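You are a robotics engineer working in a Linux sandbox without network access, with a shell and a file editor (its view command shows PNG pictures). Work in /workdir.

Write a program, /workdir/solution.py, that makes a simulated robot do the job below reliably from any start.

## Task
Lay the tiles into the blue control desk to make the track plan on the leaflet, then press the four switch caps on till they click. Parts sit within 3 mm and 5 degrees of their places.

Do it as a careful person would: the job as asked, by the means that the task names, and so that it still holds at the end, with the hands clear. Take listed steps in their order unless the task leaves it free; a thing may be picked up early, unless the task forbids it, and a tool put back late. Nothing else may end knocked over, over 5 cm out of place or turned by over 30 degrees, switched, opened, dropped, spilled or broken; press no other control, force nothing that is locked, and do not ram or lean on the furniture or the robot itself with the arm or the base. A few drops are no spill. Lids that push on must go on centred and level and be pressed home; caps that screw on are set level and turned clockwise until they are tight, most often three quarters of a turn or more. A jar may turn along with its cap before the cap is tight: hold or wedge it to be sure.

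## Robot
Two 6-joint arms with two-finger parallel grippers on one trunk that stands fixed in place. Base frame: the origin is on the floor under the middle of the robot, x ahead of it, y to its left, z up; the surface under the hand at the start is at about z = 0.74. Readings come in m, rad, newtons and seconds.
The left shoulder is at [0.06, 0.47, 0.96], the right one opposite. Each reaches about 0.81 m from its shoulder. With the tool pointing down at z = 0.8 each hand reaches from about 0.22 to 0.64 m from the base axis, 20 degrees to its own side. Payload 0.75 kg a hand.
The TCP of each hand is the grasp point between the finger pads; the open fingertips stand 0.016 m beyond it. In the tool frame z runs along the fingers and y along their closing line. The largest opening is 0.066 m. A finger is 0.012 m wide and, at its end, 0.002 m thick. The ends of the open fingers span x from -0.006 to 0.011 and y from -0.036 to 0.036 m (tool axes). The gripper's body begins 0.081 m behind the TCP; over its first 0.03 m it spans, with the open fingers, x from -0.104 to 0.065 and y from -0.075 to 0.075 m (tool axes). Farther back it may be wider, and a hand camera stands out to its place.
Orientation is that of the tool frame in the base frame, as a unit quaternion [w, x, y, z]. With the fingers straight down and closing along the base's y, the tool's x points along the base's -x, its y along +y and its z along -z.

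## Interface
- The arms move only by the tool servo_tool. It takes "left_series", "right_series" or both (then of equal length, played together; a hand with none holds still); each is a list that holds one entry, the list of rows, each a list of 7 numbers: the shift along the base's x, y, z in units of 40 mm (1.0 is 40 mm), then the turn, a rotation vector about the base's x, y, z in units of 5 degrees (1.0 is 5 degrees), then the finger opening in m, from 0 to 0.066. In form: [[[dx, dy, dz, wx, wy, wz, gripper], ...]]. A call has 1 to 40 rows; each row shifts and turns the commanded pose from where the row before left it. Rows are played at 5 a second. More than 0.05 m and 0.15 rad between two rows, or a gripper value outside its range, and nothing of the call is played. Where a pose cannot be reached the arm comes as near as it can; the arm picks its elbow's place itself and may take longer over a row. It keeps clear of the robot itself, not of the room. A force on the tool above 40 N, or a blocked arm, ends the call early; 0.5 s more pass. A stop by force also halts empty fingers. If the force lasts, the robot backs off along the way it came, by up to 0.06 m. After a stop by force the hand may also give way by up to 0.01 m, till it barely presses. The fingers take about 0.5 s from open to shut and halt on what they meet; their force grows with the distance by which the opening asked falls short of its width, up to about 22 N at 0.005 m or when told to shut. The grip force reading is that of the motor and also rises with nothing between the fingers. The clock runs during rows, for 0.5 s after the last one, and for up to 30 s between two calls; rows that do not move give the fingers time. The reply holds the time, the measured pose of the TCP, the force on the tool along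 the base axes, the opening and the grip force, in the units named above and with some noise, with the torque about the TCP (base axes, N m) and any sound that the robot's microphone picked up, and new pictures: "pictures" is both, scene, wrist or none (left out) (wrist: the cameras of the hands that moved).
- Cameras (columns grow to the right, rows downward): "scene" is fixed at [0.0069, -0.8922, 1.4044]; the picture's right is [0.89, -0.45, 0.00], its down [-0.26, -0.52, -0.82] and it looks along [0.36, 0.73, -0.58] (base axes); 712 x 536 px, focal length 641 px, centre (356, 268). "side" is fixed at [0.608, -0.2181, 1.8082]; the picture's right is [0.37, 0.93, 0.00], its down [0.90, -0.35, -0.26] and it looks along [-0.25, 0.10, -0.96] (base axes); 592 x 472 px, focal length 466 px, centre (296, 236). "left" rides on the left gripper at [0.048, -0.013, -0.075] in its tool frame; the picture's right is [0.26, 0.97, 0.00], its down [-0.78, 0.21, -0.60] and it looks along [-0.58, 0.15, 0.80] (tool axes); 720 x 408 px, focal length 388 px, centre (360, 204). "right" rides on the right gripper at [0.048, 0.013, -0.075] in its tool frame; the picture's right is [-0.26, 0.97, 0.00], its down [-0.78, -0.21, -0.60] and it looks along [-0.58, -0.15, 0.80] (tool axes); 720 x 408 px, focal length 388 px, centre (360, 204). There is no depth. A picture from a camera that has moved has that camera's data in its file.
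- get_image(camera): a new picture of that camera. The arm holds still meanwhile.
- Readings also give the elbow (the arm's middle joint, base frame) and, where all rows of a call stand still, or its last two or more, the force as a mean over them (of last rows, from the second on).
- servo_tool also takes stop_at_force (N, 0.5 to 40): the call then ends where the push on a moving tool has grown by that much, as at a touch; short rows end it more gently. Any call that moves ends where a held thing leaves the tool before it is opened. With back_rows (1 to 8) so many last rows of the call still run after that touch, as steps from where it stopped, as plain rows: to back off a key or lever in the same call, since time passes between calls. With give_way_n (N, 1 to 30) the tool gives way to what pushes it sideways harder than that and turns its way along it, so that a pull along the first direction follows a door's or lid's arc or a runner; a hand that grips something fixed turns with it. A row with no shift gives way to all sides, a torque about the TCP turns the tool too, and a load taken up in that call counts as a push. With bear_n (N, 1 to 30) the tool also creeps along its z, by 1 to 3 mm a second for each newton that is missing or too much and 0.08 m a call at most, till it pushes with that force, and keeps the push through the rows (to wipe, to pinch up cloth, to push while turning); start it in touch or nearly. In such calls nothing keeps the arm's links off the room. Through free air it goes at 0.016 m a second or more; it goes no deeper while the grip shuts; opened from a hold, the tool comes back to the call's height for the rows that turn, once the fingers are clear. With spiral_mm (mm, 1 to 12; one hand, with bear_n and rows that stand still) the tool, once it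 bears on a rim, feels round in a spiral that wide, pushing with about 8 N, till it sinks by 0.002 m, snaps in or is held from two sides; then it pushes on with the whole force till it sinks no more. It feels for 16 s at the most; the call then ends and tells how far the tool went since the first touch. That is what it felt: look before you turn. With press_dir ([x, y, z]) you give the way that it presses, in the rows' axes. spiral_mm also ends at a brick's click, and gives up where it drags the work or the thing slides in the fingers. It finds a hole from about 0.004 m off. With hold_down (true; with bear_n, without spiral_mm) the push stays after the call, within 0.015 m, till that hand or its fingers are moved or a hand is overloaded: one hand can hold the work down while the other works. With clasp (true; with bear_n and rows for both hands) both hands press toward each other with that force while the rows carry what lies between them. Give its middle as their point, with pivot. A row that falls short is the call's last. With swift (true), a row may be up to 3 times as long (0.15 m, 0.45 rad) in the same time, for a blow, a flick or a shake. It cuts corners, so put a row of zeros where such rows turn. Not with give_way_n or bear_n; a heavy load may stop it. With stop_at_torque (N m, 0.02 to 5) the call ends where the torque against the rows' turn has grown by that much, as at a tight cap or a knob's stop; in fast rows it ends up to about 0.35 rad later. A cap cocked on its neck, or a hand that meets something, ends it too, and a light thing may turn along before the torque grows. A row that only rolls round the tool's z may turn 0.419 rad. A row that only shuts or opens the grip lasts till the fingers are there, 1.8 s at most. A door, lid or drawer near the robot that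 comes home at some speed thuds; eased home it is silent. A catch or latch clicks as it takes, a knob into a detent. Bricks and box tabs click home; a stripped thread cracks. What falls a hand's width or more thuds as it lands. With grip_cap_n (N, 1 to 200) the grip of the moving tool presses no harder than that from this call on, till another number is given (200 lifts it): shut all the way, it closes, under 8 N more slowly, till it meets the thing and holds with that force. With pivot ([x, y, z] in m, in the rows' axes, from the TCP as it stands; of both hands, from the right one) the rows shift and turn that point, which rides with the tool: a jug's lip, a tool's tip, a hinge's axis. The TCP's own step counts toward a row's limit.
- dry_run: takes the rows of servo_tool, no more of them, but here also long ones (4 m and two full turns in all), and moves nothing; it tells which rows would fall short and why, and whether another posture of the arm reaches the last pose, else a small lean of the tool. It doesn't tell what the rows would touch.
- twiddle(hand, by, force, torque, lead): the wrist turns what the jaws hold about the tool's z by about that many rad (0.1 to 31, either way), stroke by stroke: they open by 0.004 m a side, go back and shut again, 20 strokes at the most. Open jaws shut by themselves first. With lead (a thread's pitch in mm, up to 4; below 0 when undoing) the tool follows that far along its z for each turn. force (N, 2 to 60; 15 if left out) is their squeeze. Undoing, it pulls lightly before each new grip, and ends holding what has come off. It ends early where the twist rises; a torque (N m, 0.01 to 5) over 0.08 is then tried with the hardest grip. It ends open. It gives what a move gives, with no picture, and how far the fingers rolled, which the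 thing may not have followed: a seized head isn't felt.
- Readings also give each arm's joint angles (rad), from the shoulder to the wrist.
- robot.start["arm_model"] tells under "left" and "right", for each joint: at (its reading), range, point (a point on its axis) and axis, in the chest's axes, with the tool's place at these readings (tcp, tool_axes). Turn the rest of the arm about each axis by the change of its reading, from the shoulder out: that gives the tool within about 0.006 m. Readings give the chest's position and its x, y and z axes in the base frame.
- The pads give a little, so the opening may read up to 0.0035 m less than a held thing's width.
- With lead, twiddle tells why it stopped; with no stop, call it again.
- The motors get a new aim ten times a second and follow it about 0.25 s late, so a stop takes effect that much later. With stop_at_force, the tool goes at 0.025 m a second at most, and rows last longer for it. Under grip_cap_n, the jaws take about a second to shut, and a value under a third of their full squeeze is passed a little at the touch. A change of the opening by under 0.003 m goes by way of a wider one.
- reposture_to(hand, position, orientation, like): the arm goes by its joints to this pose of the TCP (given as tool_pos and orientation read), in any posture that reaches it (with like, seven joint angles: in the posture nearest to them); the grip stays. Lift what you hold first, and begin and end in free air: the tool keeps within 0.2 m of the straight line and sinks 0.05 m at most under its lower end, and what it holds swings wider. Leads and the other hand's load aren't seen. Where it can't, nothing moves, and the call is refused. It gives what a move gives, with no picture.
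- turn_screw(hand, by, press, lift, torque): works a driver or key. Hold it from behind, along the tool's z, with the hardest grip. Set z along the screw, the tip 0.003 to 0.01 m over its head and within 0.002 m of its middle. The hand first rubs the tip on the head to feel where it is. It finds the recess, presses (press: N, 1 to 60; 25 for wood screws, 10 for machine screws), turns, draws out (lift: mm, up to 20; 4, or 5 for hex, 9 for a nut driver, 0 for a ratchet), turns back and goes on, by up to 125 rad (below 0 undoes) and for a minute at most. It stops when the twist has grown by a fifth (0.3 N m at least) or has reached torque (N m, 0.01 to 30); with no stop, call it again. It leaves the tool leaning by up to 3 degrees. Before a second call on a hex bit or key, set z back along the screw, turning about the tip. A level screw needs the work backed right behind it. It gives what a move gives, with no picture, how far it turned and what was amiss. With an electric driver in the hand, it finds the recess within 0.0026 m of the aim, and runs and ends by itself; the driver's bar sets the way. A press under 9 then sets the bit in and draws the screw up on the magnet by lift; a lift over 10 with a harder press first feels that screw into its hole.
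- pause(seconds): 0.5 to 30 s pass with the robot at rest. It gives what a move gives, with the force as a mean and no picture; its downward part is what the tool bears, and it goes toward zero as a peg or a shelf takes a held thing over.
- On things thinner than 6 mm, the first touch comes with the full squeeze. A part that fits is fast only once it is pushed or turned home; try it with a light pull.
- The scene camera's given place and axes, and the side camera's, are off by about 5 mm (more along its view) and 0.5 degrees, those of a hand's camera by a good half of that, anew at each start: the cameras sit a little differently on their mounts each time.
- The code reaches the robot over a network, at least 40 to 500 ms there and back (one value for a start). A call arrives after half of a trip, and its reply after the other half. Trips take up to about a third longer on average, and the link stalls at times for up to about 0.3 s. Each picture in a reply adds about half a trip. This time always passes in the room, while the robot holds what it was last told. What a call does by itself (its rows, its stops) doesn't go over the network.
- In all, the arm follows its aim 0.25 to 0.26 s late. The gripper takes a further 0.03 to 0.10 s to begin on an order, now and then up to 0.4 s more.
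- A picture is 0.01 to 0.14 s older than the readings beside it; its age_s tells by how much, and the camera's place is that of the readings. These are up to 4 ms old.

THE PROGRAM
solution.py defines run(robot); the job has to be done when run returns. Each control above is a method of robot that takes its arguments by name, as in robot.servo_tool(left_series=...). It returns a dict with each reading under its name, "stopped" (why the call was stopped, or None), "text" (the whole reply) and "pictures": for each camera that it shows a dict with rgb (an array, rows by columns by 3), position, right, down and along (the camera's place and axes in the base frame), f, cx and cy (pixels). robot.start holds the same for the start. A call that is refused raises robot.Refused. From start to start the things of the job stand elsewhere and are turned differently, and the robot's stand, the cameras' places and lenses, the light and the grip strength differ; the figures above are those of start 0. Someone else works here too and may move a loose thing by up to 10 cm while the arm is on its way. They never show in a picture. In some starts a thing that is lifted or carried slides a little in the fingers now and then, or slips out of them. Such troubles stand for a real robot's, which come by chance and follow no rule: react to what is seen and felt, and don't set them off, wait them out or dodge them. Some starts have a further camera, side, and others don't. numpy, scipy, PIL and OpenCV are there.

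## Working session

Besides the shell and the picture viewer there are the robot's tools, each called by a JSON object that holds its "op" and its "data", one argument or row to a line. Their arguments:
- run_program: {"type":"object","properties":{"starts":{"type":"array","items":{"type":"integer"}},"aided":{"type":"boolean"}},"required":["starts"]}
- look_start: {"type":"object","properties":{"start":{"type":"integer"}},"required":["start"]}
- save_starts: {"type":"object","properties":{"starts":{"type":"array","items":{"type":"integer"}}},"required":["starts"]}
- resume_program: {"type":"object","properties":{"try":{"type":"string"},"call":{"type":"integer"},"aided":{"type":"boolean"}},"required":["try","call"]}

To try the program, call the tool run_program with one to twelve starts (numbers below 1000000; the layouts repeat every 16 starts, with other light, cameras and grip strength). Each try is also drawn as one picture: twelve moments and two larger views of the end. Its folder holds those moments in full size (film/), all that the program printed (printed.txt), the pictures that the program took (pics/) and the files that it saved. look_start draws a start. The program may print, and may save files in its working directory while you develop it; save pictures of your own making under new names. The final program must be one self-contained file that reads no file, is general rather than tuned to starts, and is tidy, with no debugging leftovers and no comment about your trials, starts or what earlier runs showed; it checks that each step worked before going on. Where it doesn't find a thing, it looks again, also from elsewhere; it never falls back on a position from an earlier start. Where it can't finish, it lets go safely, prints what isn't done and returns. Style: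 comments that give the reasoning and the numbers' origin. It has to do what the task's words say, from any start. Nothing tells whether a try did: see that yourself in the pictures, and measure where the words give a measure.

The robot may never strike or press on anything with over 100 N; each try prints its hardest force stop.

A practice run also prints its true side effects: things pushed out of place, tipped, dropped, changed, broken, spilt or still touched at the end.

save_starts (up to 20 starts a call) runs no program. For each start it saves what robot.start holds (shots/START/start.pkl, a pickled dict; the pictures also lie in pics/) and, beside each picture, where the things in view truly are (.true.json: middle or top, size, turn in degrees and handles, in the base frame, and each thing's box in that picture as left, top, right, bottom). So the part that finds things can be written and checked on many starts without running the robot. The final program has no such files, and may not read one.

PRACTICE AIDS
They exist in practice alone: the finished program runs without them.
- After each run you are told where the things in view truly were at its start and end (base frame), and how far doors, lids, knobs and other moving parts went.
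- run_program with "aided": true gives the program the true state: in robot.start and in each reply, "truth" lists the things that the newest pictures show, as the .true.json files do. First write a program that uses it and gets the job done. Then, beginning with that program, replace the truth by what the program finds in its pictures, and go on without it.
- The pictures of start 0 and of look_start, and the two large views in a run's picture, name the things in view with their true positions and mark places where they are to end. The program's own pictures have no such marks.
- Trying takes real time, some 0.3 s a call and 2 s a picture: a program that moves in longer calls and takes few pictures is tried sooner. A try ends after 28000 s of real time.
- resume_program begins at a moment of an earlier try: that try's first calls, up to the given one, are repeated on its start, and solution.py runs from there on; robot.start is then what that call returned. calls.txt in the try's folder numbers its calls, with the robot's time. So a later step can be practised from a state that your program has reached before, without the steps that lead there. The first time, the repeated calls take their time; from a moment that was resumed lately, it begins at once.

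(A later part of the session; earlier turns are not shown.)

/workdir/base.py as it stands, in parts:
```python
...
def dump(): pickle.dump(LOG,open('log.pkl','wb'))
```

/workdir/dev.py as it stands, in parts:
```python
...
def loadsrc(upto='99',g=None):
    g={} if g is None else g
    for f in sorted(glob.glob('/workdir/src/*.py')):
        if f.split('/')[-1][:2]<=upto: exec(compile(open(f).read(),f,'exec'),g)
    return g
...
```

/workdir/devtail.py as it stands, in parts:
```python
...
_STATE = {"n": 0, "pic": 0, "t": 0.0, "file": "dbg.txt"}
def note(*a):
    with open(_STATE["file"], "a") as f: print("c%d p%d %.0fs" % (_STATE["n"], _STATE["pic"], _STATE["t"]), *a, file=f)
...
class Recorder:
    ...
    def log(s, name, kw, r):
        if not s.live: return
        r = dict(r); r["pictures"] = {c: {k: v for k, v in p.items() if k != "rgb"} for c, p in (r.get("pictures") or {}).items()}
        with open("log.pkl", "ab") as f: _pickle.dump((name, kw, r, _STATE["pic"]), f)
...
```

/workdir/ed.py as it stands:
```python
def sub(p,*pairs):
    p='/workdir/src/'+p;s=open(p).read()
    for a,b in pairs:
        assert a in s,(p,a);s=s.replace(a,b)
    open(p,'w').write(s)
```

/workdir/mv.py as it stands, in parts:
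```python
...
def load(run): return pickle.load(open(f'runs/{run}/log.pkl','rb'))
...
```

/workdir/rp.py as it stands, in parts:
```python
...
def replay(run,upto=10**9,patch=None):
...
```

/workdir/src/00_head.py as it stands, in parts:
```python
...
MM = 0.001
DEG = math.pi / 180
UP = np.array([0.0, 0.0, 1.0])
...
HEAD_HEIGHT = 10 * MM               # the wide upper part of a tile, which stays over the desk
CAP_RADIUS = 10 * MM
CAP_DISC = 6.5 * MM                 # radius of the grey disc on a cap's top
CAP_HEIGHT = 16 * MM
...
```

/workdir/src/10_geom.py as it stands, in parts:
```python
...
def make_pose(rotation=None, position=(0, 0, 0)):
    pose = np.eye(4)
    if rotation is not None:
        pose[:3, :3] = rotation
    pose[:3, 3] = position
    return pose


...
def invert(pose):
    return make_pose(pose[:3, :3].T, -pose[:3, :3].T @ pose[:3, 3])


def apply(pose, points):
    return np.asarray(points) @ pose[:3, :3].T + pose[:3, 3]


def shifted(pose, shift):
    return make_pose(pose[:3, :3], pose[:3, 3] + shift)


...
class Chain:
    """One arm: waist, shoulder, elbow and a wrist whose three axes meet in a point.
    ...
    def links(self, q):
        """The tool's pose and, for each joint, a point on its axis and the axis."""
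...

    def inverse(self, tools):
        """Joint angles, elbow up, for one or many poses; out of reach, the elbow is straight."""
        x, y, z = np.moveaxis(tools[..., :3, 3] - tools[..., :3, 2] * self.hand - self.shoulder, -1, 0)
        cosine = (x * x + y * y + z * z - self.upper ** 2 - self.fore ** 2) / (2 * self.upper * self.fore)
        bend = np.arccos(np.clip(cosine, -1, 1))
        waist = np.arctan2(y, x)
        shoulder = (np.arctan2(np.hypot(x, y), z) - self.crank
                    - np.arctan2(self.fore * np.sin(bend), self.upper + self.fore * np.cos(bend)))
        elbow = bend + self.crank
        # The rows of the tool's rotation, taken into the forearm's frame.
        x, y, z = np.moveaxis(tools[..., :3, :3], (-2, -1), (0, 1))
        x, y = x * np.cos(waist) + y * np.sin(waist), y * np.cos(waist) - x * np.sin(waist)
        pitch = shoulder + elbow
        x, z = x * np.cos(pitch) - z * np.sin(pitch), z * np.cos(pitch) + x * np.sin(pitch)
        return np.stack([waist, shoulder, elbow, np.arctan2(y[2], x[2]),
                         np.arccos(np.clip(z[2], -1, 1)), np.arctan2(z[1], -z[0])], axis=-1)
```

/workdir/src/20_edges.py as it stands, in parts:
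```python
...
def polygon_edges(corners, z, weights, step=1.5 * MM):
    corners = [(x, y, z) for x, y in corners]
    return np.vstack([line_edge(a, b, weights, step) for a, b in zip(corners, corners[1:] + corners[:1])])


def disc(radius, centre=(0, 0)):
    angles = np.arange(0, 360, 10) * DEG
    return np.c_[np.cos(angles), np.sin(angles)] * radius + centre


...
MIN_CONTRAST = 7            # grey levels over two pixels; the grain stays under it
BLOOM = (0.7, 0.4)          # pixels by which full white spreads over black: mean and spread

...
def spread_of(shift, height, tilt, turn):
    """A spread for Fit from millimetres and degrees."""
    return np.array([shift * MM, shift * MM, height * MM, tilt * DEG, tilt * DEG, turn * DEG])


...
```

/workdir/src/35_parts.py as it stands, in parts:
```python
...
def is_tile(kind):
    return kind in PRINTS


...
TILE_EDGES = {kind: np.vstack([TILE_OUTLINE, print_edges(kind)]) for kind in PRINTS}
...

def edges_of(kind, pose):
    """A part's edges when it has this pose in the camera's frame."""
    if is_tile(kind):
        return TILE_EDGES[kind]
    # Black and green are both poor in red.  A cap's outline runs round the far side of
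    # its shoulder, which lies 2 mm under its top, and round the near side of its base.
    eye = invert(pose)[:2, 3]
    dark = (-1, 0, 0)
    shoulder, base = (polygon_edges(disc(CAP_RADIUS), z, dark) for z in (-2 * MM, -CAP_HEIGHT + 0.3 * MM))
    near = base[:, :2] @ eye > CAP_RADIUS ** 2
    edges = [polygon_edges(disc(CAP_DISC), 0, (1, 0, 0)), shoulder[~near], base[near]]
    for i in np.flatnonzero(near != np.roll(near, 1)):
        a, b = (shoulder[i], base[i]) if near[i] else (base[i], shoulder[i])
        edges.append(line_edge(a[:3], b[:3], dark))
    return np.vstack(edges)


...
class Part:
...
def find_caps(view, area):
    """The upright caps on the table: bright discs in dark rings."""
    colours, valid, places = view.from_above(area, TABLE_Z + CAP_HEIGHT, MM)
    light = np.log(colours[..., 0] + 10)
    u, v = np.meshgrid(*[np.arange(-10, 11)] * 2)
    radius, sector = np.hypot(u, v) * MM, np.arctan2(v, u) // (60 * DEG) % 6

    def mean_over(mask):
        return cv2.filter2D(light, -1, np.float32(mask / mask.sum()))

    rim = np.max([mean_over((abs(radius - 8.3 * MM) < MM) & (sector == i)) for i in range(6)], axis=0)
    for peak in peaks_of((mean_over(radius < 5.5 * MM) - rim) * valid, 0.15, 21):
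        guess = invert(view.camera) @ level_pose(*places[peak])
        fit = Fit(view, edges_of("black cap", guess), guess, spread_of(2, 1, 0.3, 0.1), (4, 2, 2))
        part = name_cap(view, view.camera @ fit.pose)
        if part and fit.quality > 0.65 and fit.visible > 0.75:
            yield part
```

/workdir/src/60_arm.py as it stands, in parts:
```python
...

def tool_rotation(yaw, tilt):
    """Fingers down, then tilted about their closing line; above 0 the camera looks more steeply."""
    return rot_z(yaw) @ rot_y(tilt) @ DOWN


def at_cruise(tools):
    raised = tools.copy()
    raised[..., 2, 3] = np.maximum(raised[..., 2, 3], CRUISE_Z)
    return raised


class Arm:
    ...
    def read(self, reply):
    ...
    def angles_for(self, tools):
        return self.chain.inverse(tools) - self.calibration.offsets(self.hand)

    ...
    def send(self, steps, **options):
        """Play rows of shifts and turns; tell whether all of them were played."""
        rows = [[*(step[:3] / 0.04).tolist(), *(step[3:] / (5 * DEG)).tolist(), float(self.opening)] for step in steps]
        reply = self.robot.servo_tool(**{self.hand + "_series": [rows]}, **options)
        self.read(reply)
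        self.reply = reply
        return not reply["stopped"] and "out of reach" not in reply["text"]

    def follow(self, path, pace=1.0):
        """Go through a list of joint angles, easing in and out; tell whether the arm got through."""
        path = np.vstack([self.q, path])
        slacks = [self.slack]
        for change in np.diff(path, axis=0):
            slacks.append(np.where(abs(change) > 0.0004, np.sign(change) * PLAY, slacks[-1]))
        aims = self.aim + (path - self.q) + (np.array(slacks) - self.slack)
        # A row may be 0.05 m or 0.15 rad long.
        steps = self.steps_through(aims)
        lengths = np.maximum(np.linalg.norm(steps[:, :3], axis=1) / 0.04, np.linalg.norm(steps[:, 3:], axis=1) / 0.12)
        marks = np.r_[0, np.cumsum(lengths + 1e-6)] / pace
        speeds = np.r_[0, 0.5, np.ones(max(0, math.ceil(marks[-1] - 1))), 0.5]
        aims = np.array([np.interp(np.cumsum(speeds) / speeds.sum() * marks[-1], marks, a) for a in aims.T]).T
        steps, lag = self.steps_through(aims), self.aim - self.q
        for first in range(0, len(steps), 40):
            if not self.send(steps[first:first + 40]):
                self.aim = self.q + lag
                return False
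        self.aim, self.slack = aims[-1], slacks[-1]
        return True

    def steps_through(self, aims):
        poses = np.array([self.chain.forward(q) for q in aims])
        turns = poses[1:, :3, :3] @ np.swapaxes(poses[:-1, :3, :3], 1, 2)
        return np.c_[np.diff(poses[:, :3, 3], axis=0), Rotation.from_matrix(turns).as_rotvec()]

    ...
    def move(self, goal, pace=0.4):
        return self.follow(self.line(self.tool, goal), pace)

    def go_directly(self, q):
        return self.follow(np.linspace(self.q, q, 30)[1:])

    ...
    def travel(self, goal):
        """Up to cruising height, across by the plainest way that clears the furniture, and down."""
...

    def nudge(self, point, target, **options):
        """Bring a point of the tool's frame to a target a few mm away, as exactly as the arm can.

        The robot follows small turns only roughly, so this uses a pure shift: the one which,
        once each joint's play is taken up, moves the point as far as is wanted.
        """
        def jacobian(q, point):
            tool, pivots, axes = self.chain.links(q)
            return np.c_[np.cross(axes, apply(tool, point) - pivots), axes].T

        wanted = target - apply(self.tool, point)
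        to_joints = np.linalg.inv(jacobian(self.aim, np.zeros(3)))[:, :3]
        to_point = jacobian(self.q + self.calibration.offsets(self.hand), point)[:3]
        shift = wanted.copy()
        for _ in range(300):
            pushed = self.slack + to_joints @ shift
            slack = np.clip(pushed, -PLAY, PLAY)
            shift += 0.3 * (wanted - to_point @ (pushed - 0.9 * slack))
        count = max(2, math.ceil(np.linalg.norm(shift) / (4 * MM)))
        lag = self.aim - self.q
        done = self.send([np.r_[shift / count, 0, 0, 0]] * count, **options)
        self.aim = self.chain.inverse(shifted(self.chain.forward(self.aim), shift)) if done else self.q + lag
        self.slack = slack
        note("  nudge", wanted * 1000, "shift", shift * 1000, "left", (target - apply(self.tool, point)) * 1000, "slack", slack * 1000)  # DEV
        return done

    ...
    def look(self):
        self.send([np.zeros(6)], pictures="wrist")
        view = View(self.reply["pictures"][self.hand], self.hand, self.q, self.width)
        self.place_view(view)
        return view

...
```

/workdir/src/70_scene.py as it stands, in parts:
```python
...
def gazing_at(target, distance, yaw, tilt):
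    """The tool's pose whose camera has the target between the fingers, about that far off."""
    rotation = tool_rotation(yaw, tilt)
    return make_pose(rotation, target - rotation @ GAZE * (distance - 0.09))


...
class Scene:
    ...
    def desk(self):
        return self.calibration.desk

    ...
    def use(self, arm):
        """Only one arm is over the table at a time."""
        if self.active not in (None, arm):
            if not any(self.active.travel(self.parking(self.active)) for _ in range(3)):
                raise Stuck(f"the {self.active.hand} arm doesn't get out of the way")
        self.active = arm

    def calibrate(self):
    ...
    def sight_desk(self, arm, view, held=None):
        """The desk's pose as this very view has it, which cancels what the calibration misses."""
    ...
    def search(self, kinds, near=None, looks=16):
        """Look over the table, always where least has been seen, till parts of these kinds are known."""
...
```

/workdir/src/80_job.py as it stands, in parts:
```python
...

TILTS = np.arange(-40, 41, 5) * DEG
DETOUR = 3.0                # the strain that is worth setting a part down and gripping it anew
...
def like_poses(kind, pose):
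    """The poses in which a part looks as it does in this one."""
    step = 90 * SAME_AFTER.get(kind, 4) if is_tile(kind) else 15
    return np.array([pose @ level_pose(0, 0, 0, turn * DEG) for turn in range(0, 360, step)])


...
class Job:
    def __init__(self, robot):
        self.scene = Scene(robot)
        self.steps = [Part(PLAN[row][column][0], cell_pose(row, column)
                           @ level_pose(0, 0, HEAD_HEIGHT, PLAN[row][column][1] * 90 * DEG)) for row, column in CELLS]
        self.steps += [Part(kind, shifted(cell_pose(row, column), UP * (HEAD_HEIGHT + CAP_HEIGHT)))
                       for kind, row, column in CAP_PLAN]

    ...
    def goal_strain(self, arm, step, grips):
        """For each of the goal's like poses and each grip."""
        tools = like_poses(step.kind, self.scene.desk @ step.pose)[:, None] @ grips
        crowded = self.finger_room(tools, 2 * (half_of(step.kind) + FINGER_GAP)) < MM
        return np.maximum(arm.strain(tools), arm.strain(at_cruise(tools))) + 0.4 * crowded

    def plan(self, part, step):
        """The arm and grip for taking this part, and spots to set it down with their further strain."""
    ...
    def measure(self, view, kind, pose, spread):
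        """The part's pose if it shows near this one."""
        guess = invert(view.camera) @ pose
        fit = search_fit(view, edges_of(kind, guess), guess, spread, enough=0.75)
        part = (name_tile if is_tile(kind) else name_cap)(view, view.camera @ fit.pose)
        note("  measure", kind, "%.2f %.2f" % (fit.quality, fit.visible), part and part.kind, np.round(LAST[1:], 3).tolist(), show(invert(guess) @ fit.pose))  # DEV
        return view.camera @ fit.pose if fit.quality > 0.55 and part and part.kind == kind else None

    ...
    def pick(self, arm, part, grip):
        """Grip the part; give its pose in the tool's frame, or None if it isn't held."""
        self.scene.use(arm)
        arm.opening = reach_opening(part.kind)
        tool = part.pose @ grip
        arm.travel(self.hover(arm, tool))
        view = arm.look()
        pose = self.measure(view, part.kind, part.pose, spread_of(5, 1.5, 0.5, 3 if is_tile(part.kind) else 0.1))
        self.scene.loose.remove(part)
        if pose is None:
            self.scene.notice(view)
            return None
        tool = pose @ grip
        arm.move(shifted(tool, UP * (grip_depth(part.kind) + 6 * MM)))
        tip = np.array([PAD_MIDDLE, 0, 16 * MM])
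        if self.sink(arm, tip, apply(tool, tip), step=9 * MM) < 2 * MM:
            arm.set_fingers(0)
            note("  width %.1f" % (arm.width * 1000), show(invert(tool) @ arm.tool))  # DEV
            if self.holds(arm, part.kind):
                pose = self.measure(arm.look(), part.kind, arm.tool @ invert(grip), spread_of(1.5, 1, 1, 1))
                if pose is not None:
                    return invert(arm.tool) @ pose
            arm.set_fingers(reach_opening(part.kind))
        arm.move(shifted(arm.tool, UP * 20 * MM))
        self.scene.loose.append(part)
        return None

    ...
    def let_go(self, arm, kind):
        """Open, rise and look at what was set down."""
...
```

```bash
cd /workdir
python3 - <<'E'
from ed import sub
sub('00_head.py',('CAP_DISC = 6.5 * MM ','CAP_DISC = 6.12 * MM'))
sub('20_edges.py',('BLOOM = (0.7, 0.4) ','BLOOM = (0.6, 0.15)'))
sub('35_parts.py',('''def edges_of(kind, pose):
    """A part's edges when it has this pose in the camera's frame."""
    if is_tile(kind):
        return TILE_EDGES[kind]
''','''CAP_EDGES = polygon_edges(disc(CAP_DISC), 0, (1, 0, 0))


def edges_of(kind):
    return TILE_EDGES.get(kind, CAP_EDGES)


def cap_outline(pose):
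    """A cap's edges when it has this pose in the camera's frame."""
'''),('edges = [polygon_edges(disc(CAP_DISC), 0, (1, 0, 0)), ','edges = [CAP_EDGES, '),('edges_of("black cap", guess)','cap_outline(guess)'))
sub('60_arm.py',('''        def jacobian(q, point):
            tool, pivots, axes = self.chain.links(q)
            return np.c_[np.cross(axes, apply(tool, point) - pivots), axes].T

''',''),('inv(jacobian(self.aim, np.zeros(3)))','inv(self.chain.jacobian(self.aim, np.zeros(3)))'),
('to_point = jacobian(self.q + self.calibration.offsets(self.hand), point)[:3]','to_point = self.levers(point)'),
('''    def nudge(''','''    def levers(self, point):
        """How a point of the tool's frame moves with each joint."""
        return self.chain.jacobian(self.q + self.calibration.offsets(self.hand), point)[:3]

    def lean(self, offsets):
        """Play rows of small joint offsets from the present aim."""
        aims = self.aim + np.vstack([np.zeros(6), offsets])
        self.aim = aims[-1] if self.send(self.steps_through(aims)) else self.q

    def press(self, point, force):
        """Bear down harder with a point of the tool, by so many newtons.

        A mere downward shift of the aim would also push outward, with two thirds of that force.
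        """
        self.lean(np.linspace(0, -force * self.levers(point)[2] / STIFFNESS, 2 + math.ceil(abs(force) / 2))[1:])

    def rub(self, point, radius):
        """Spiral out and come back, with the wrist alone, so that the arm's push stays as it is."""
        shares = np.linspace(0, 1, 33)[1:, None]
        spiral = radius * (0.25 + 0.75 * shares) * np.c_[np.cos(shares * 8 * math.pi), np.sin(shares * 8 * math.pi)]
        offsets = np.zeros((len(spiral) + 1, 6))
        offsets[:-1, 3:5] = spiral @ np.linalg.inv(self.levers(point)[:2, 3:5]).T
        self.lean(offsets)

    def nudge('''),
('''

def tool_rotation''','''STIFFNESS = np.array([140, 140, 140, 40, 40, 40])       # N m a radian, from the force readings


def tool_rotation'''),('self.aim = self.q + lag','self.aim = self.q'),('steps, lag = self.steps_through(aims), self.aim - self.q','steps = self.steps_through(aims)'),('        lag = self.aim - self.q\n',''),('else self.q + lag','else self.q'))
sub('10_geom.py',('''    def inverse(''','''    def jacobian(self, q, point):
        """How a point of the tool's frame shifts, and how the tool turns, with each joint."""
        tool, pivots, axes = self.links(q)
        return np.c_[np.cross(axes, apply(tool, point) - pivots), axes].T

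    def inverse('''))
sub('80_job.py',('edges_of(kind, guess)','edges_of(kind)'),('spread_of(5, 1.5, 0.5, 3 if','spread_of(5, 3, 0.5, 3 if'),('(HEAD_HEIGHT + CAP_HEIGHT)','(HEAD_HEIGHT + CAP_HEIGHT + MM)'),('TILTS = np.arange(-40, 41, 5)','TILTS = np.arange(-25, 26, 5)'),('spread_of(1.5, 1, 1, 1)','spread_of(1.5, 1.5, 0.7, 1)'))
E
cat > x2.py <<'E'

def main(robot):
    job = Job(robot); scene = job.scene
    scene.calibrate()
    scene.search([step.kind for step in job.steps[12:]])
    rng = np.random.default_rng(int(robot.start["left_tool_pos"][0] * 1e4))
    for k, step in enumerate(job.steps[12:]):
        kind = step.kind
        plans = [(*job.plan(part, step), part) for part in scene.loose if part.kind == kind]
        if not plans: continue
        strain, arm, grip, spots, onward, part = min(plans, key=lambda plan: plan[0])
        if strain > 20 or job.goal_strain(arm, step, grip[None]).min() > 9: continue
        held = job.pick(arm, part, grip)
        if held is None: continue
        grip = invert(held)
        goal = like_poses(kind, step.pose)[job.goal_strain(arm, step, grip[None])[:, 0].argmin()]
        arm.travel(at_cruise(scene.desk @ goal @ grip))
        bottom = -UP * CAP_HEIGHT
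        def off(): return (apply(arm.tool, point) - target) * 1000
        for r in (0, 1, 2, 1.5, 0, 2.5, 0):
            out = ((scene.desk @ goal)[:3, 3] - arm.chain.shoulder) * (1, 1, 0); way = UP + 0.2 * out / np.linalg.norm(out)
            arm.move(shifted(scene.desk @ goal @ invert(held), way * 40 * MM))
            view = arm.look()
            pose = job.measure(view, kind, arm.tool @ held, spread_of(1.5, 1.5, 0.7, 1))
            if pose is not None: held = invert(arm.tool) @ pose
            place = scene.sight_desk(arm, view, Part(kind, arm.tool @ held)) @ goal
            point, target = apply(held, bottom), apply(place, bottom)
            a = rng.uniform(0, 6.3); d = np.array([math.cos(a), math.sin(a), 0]) * r * MM
            top = target + d + UP * 9 * MM
            arm.move(shifted(place @ invert(held), d + UP * 9 * MM + way * 17 * MM))
            o = []
            for h in (10, 4, -1.5):
                arm.nudge(point, top + way * h * MM); o.append(off())
            arm.press(point, 3); o.append(off())
            if off()[2] > 6:
                arm.rub(point, 4 * MM); o.append(off())
            note("PROBE", arm.hand, k, d[:2] * 1000, *o[1:], "IN" if off()[2] < 6 else "")
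            arm.press(point, -3)
            if r == 0 and len(o) and k + 1 and (step, "x") == (step, "x") and r == 0 and rng is None: pass
            last = off()[2] < 6
            if r == 2.5: done = True
            elif locals().get("done"): done = False; break
            arm.move(shifted(arm.tool, UP * 16 * MM))
        total = 0
        if last:
            for f in (4, 2, 2, 2, 2, 2, 2):
                arm.press(point, f); total += f
                note("PUSH", total, off(), arm.reply[arm.hand + "_wrist_force"])
                if "snap" in arm.reply["text"]: break
            arm.press(point, -total)
        job.measure(arm.look(), kind, arm.tool @ held, spread_of(1.5, 2.5, 3, 1))
        view = job.let_go(arm, kind)
        place = scene.sight_desk(arm, view, Part(kind, place)) @ goal
        job.measure(view, kind, place, spread_of(2, 3, 3, 2))
        scene.fitted.append(step)
    scene.use(None)
    right, left = scene.arms
    for yaw, w in ((0, 0.066), (90, 0.066), (180, 0.03), (-90, 0.066)):
        right.opening = w
        goal = make_pose(tool_rotation(yaw * DEG, 0), (0.30, -0.12, 0.87))
        if right.strain(goal) > 5: continue
        right.travel(goal)
        for tilt in (-45, -15):
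            left.go_directly(left.angles_for(gazing_at(np.array([0.30, -0.12, 0.95]), 0.33, -90 * DEG, tilt * DEG)))
            v = left.look(); right.read(left.reply)
            with open("hand.pkl", "ab") as f: _pickle.dump((_STATE["pic"], v.camera, right.tool, v.focal, w), f)
E
./build.sh x2.py; python3 - <<'E'
from dev import *
g=loadsrc(); globals().update(g)
st=pickle.load(open('shots/1/start.pkl','rb'))
c=Chain(st,'left')
for tilt in (-45,-15):
    T=gazing_at(np.array([0.30, -0.12, 0.95]), 0.33, -90 * DEG, tilt * DEG);print(T[:3,3],c.inverse(T))
E
```

```text
1521 solution.py
[0.3  0.11 1.02] [-0.74 -0.06  1.96 -0.8   0.82  1.27]
[0.3  0.04 1.13] [-1.    0.37  0.85 -0.14  1.7   0.53]
```

```bash
cd /workdir && ls && wc -l src/*.py && cat x2.py
```

```text
an1.py
an10.py
an2.py
an3.py
an4.py
an5.py
an5b.py
an6.py
an7.py
an8.py
an9.py
base.py
build.sh
dev.py
devtail.py
e1.py
e2.py
e3.py
e4.py
e5.py
ed.py
ef.py
jl.py
kin.py
mv.py
pics
plot.py
pm.py
rp.py
runs
shots
solution.py
src
start0
t1.py
t10.py
t11.py
t12.py
t13.py
t14.py
t15.py
t16.py
t17.py
t18.py
t2.py
t3.py
t4.py
t5.py
t6.py
t7.py
t8.py
t9.py
tt.py
v
x1.py
x2.py
   46 src/00_head.py
  134 src/10_geom.py
  170 src/20_edges.py
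   59 src/30_models.py
  168 src/35_parts.py
   77 src/40_calib.py
   91 src/50_room.py
  203 src/60_arm.py
  213 src/70_scene.py
  258 src/80_job.py
 1419 total

def main(robot):
    job = Job(robot); scene = job.scene
    scene.calibrate()
    scene.search([step.kind for step in job.steps[12:]])
    rng = np.random.default_rng(int(robot.start["left_tool_pos"][0] * 1e4))
    for k, step in enumerate(job.steps[12:]):
        kind = step.kind
        plans = [(*job.plan(part, step), part) for part in scene.loose if part.kind == kind]
        if not plans: continue
        strain, arm, grip, spots, onward, part = min(plans, key=lambda plan: plan[0])
        if strain > 20 or job.goal_strain(arm, step, grip[None]).min() > 9: continue
        held = job.pick(arm, part, grip)
        if held is None: continue
        grip = invert(held)
        goal = like_poses(kind, step.pose)[job.goal_strain(arm, step, grip[None])[:, 0].argmin()]
        arm.travel(at_cruise(scene.desk @ goal @ grip))
        bottom = -UP * CAP_HEIGHT
        def off(): return (apply(arm.tool, point) - target) * 1000
        for r in (0, 1, 2, 1.5, 0, 2.5, 0):
            out = ((scene.desk @ goal)[:3, 3] - arm.chain.shoulder) * (1, 1, 0); way = UP + 0.2 * out / np.linalg.norm(out)
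            arm.move(shifted(scene.desk @ goal @ invert(held), way * 40 * MM))
            view = arm.look()
            pose = job.measure(view, kind, arm.tool @ held, spread_of(1.5, 1.5, 0.7, 1))
            if pose is not None: held = invert(arm.tool) @ pose
            place = scene.sight_desk(arm, view, Part(kind, arm.tool @ held)) @ goal
            point, target = apply(held, bottom), apply(place, bottom)
            a = rng.uniform(0, 6.3); d = np.array([math.cos(a), math.sin(a), 0]) * r * MM
            top = target + d + UP * 9 * MM
            arm.move(shifted(place @ invert(held), d + UP * 9 * MM + way * 17 * MM))
            o = []
            for h in (10, 4, -1.5):
                arm.nudge(point, top + way * h * MM); o.append(off())
            arm.press(point, 3); o.append(off())
            if off()[2] > 6:
                arm.rub(point, 4 * MM); o.append(off())
            note("PROBE", arm.hand, k, d[:2] * 1000, *o[1:], "IN" if off()[2] < 6 else "")
            arm.press(point, -3)
            if r == 0 and len(o) and k + 1 and (step, "x") == (step, "x") and r == 0 and rng is None: pass
            last = off()[2] < 6
            if r == 2.5: done = True
            elif locals().get("done"): done = False; break
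            arm.move(shifted(arm.tool, UP * 16 * MM))
        total = 0
        if last:
            for f in (4, 2, 2, 2, 2, 2, 2):
                arm.press(point, f); total += f
                note("PUSH", total, off(), arm.reply[arm.hand + "_wrist_force"])
                if "snap" in arm.reply["text"]: break
            arm.press(point, -total)
        job.measure(arm.look(), kind, arm.tool @ held, spread_of(1.5, 2.5, 3, 1))
        view = job.let_go(arm, kind)
        place = scene.sight_desk(arm, view, Part(kind, place)) @ goal
        job.measure(view, kind, place, spread_of(2, 3, 3, 2))
        scene.fitted.append(step)
    scene.use(None)
    right, left = scene.arms
    for yaw, w in ((0, 0.066), (90, 0.066), (180, 0.03), (-90, 0.066)):
        right.opening = w
        goal = make_pose(tool_rotation(yaw * DEG, 0), (0.30, -0.12, 0.87))
        if right.strain(goal) > 5: continue
        right.travel(goal)
        for tilt in (-45, -15):
            left.go_directly(left.angles_for(gazing_at(np.array([0.30, -0.12, 0.95]), 0.33, -90 * DEG, tilt * DEG)))
            v = left.look(); right.read(left.reply)
            with open("hand.pkl", "ab") as f: _pickle.dump((_STATE["pic"], v.camera, right.tool, v.focal, w), f)
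```

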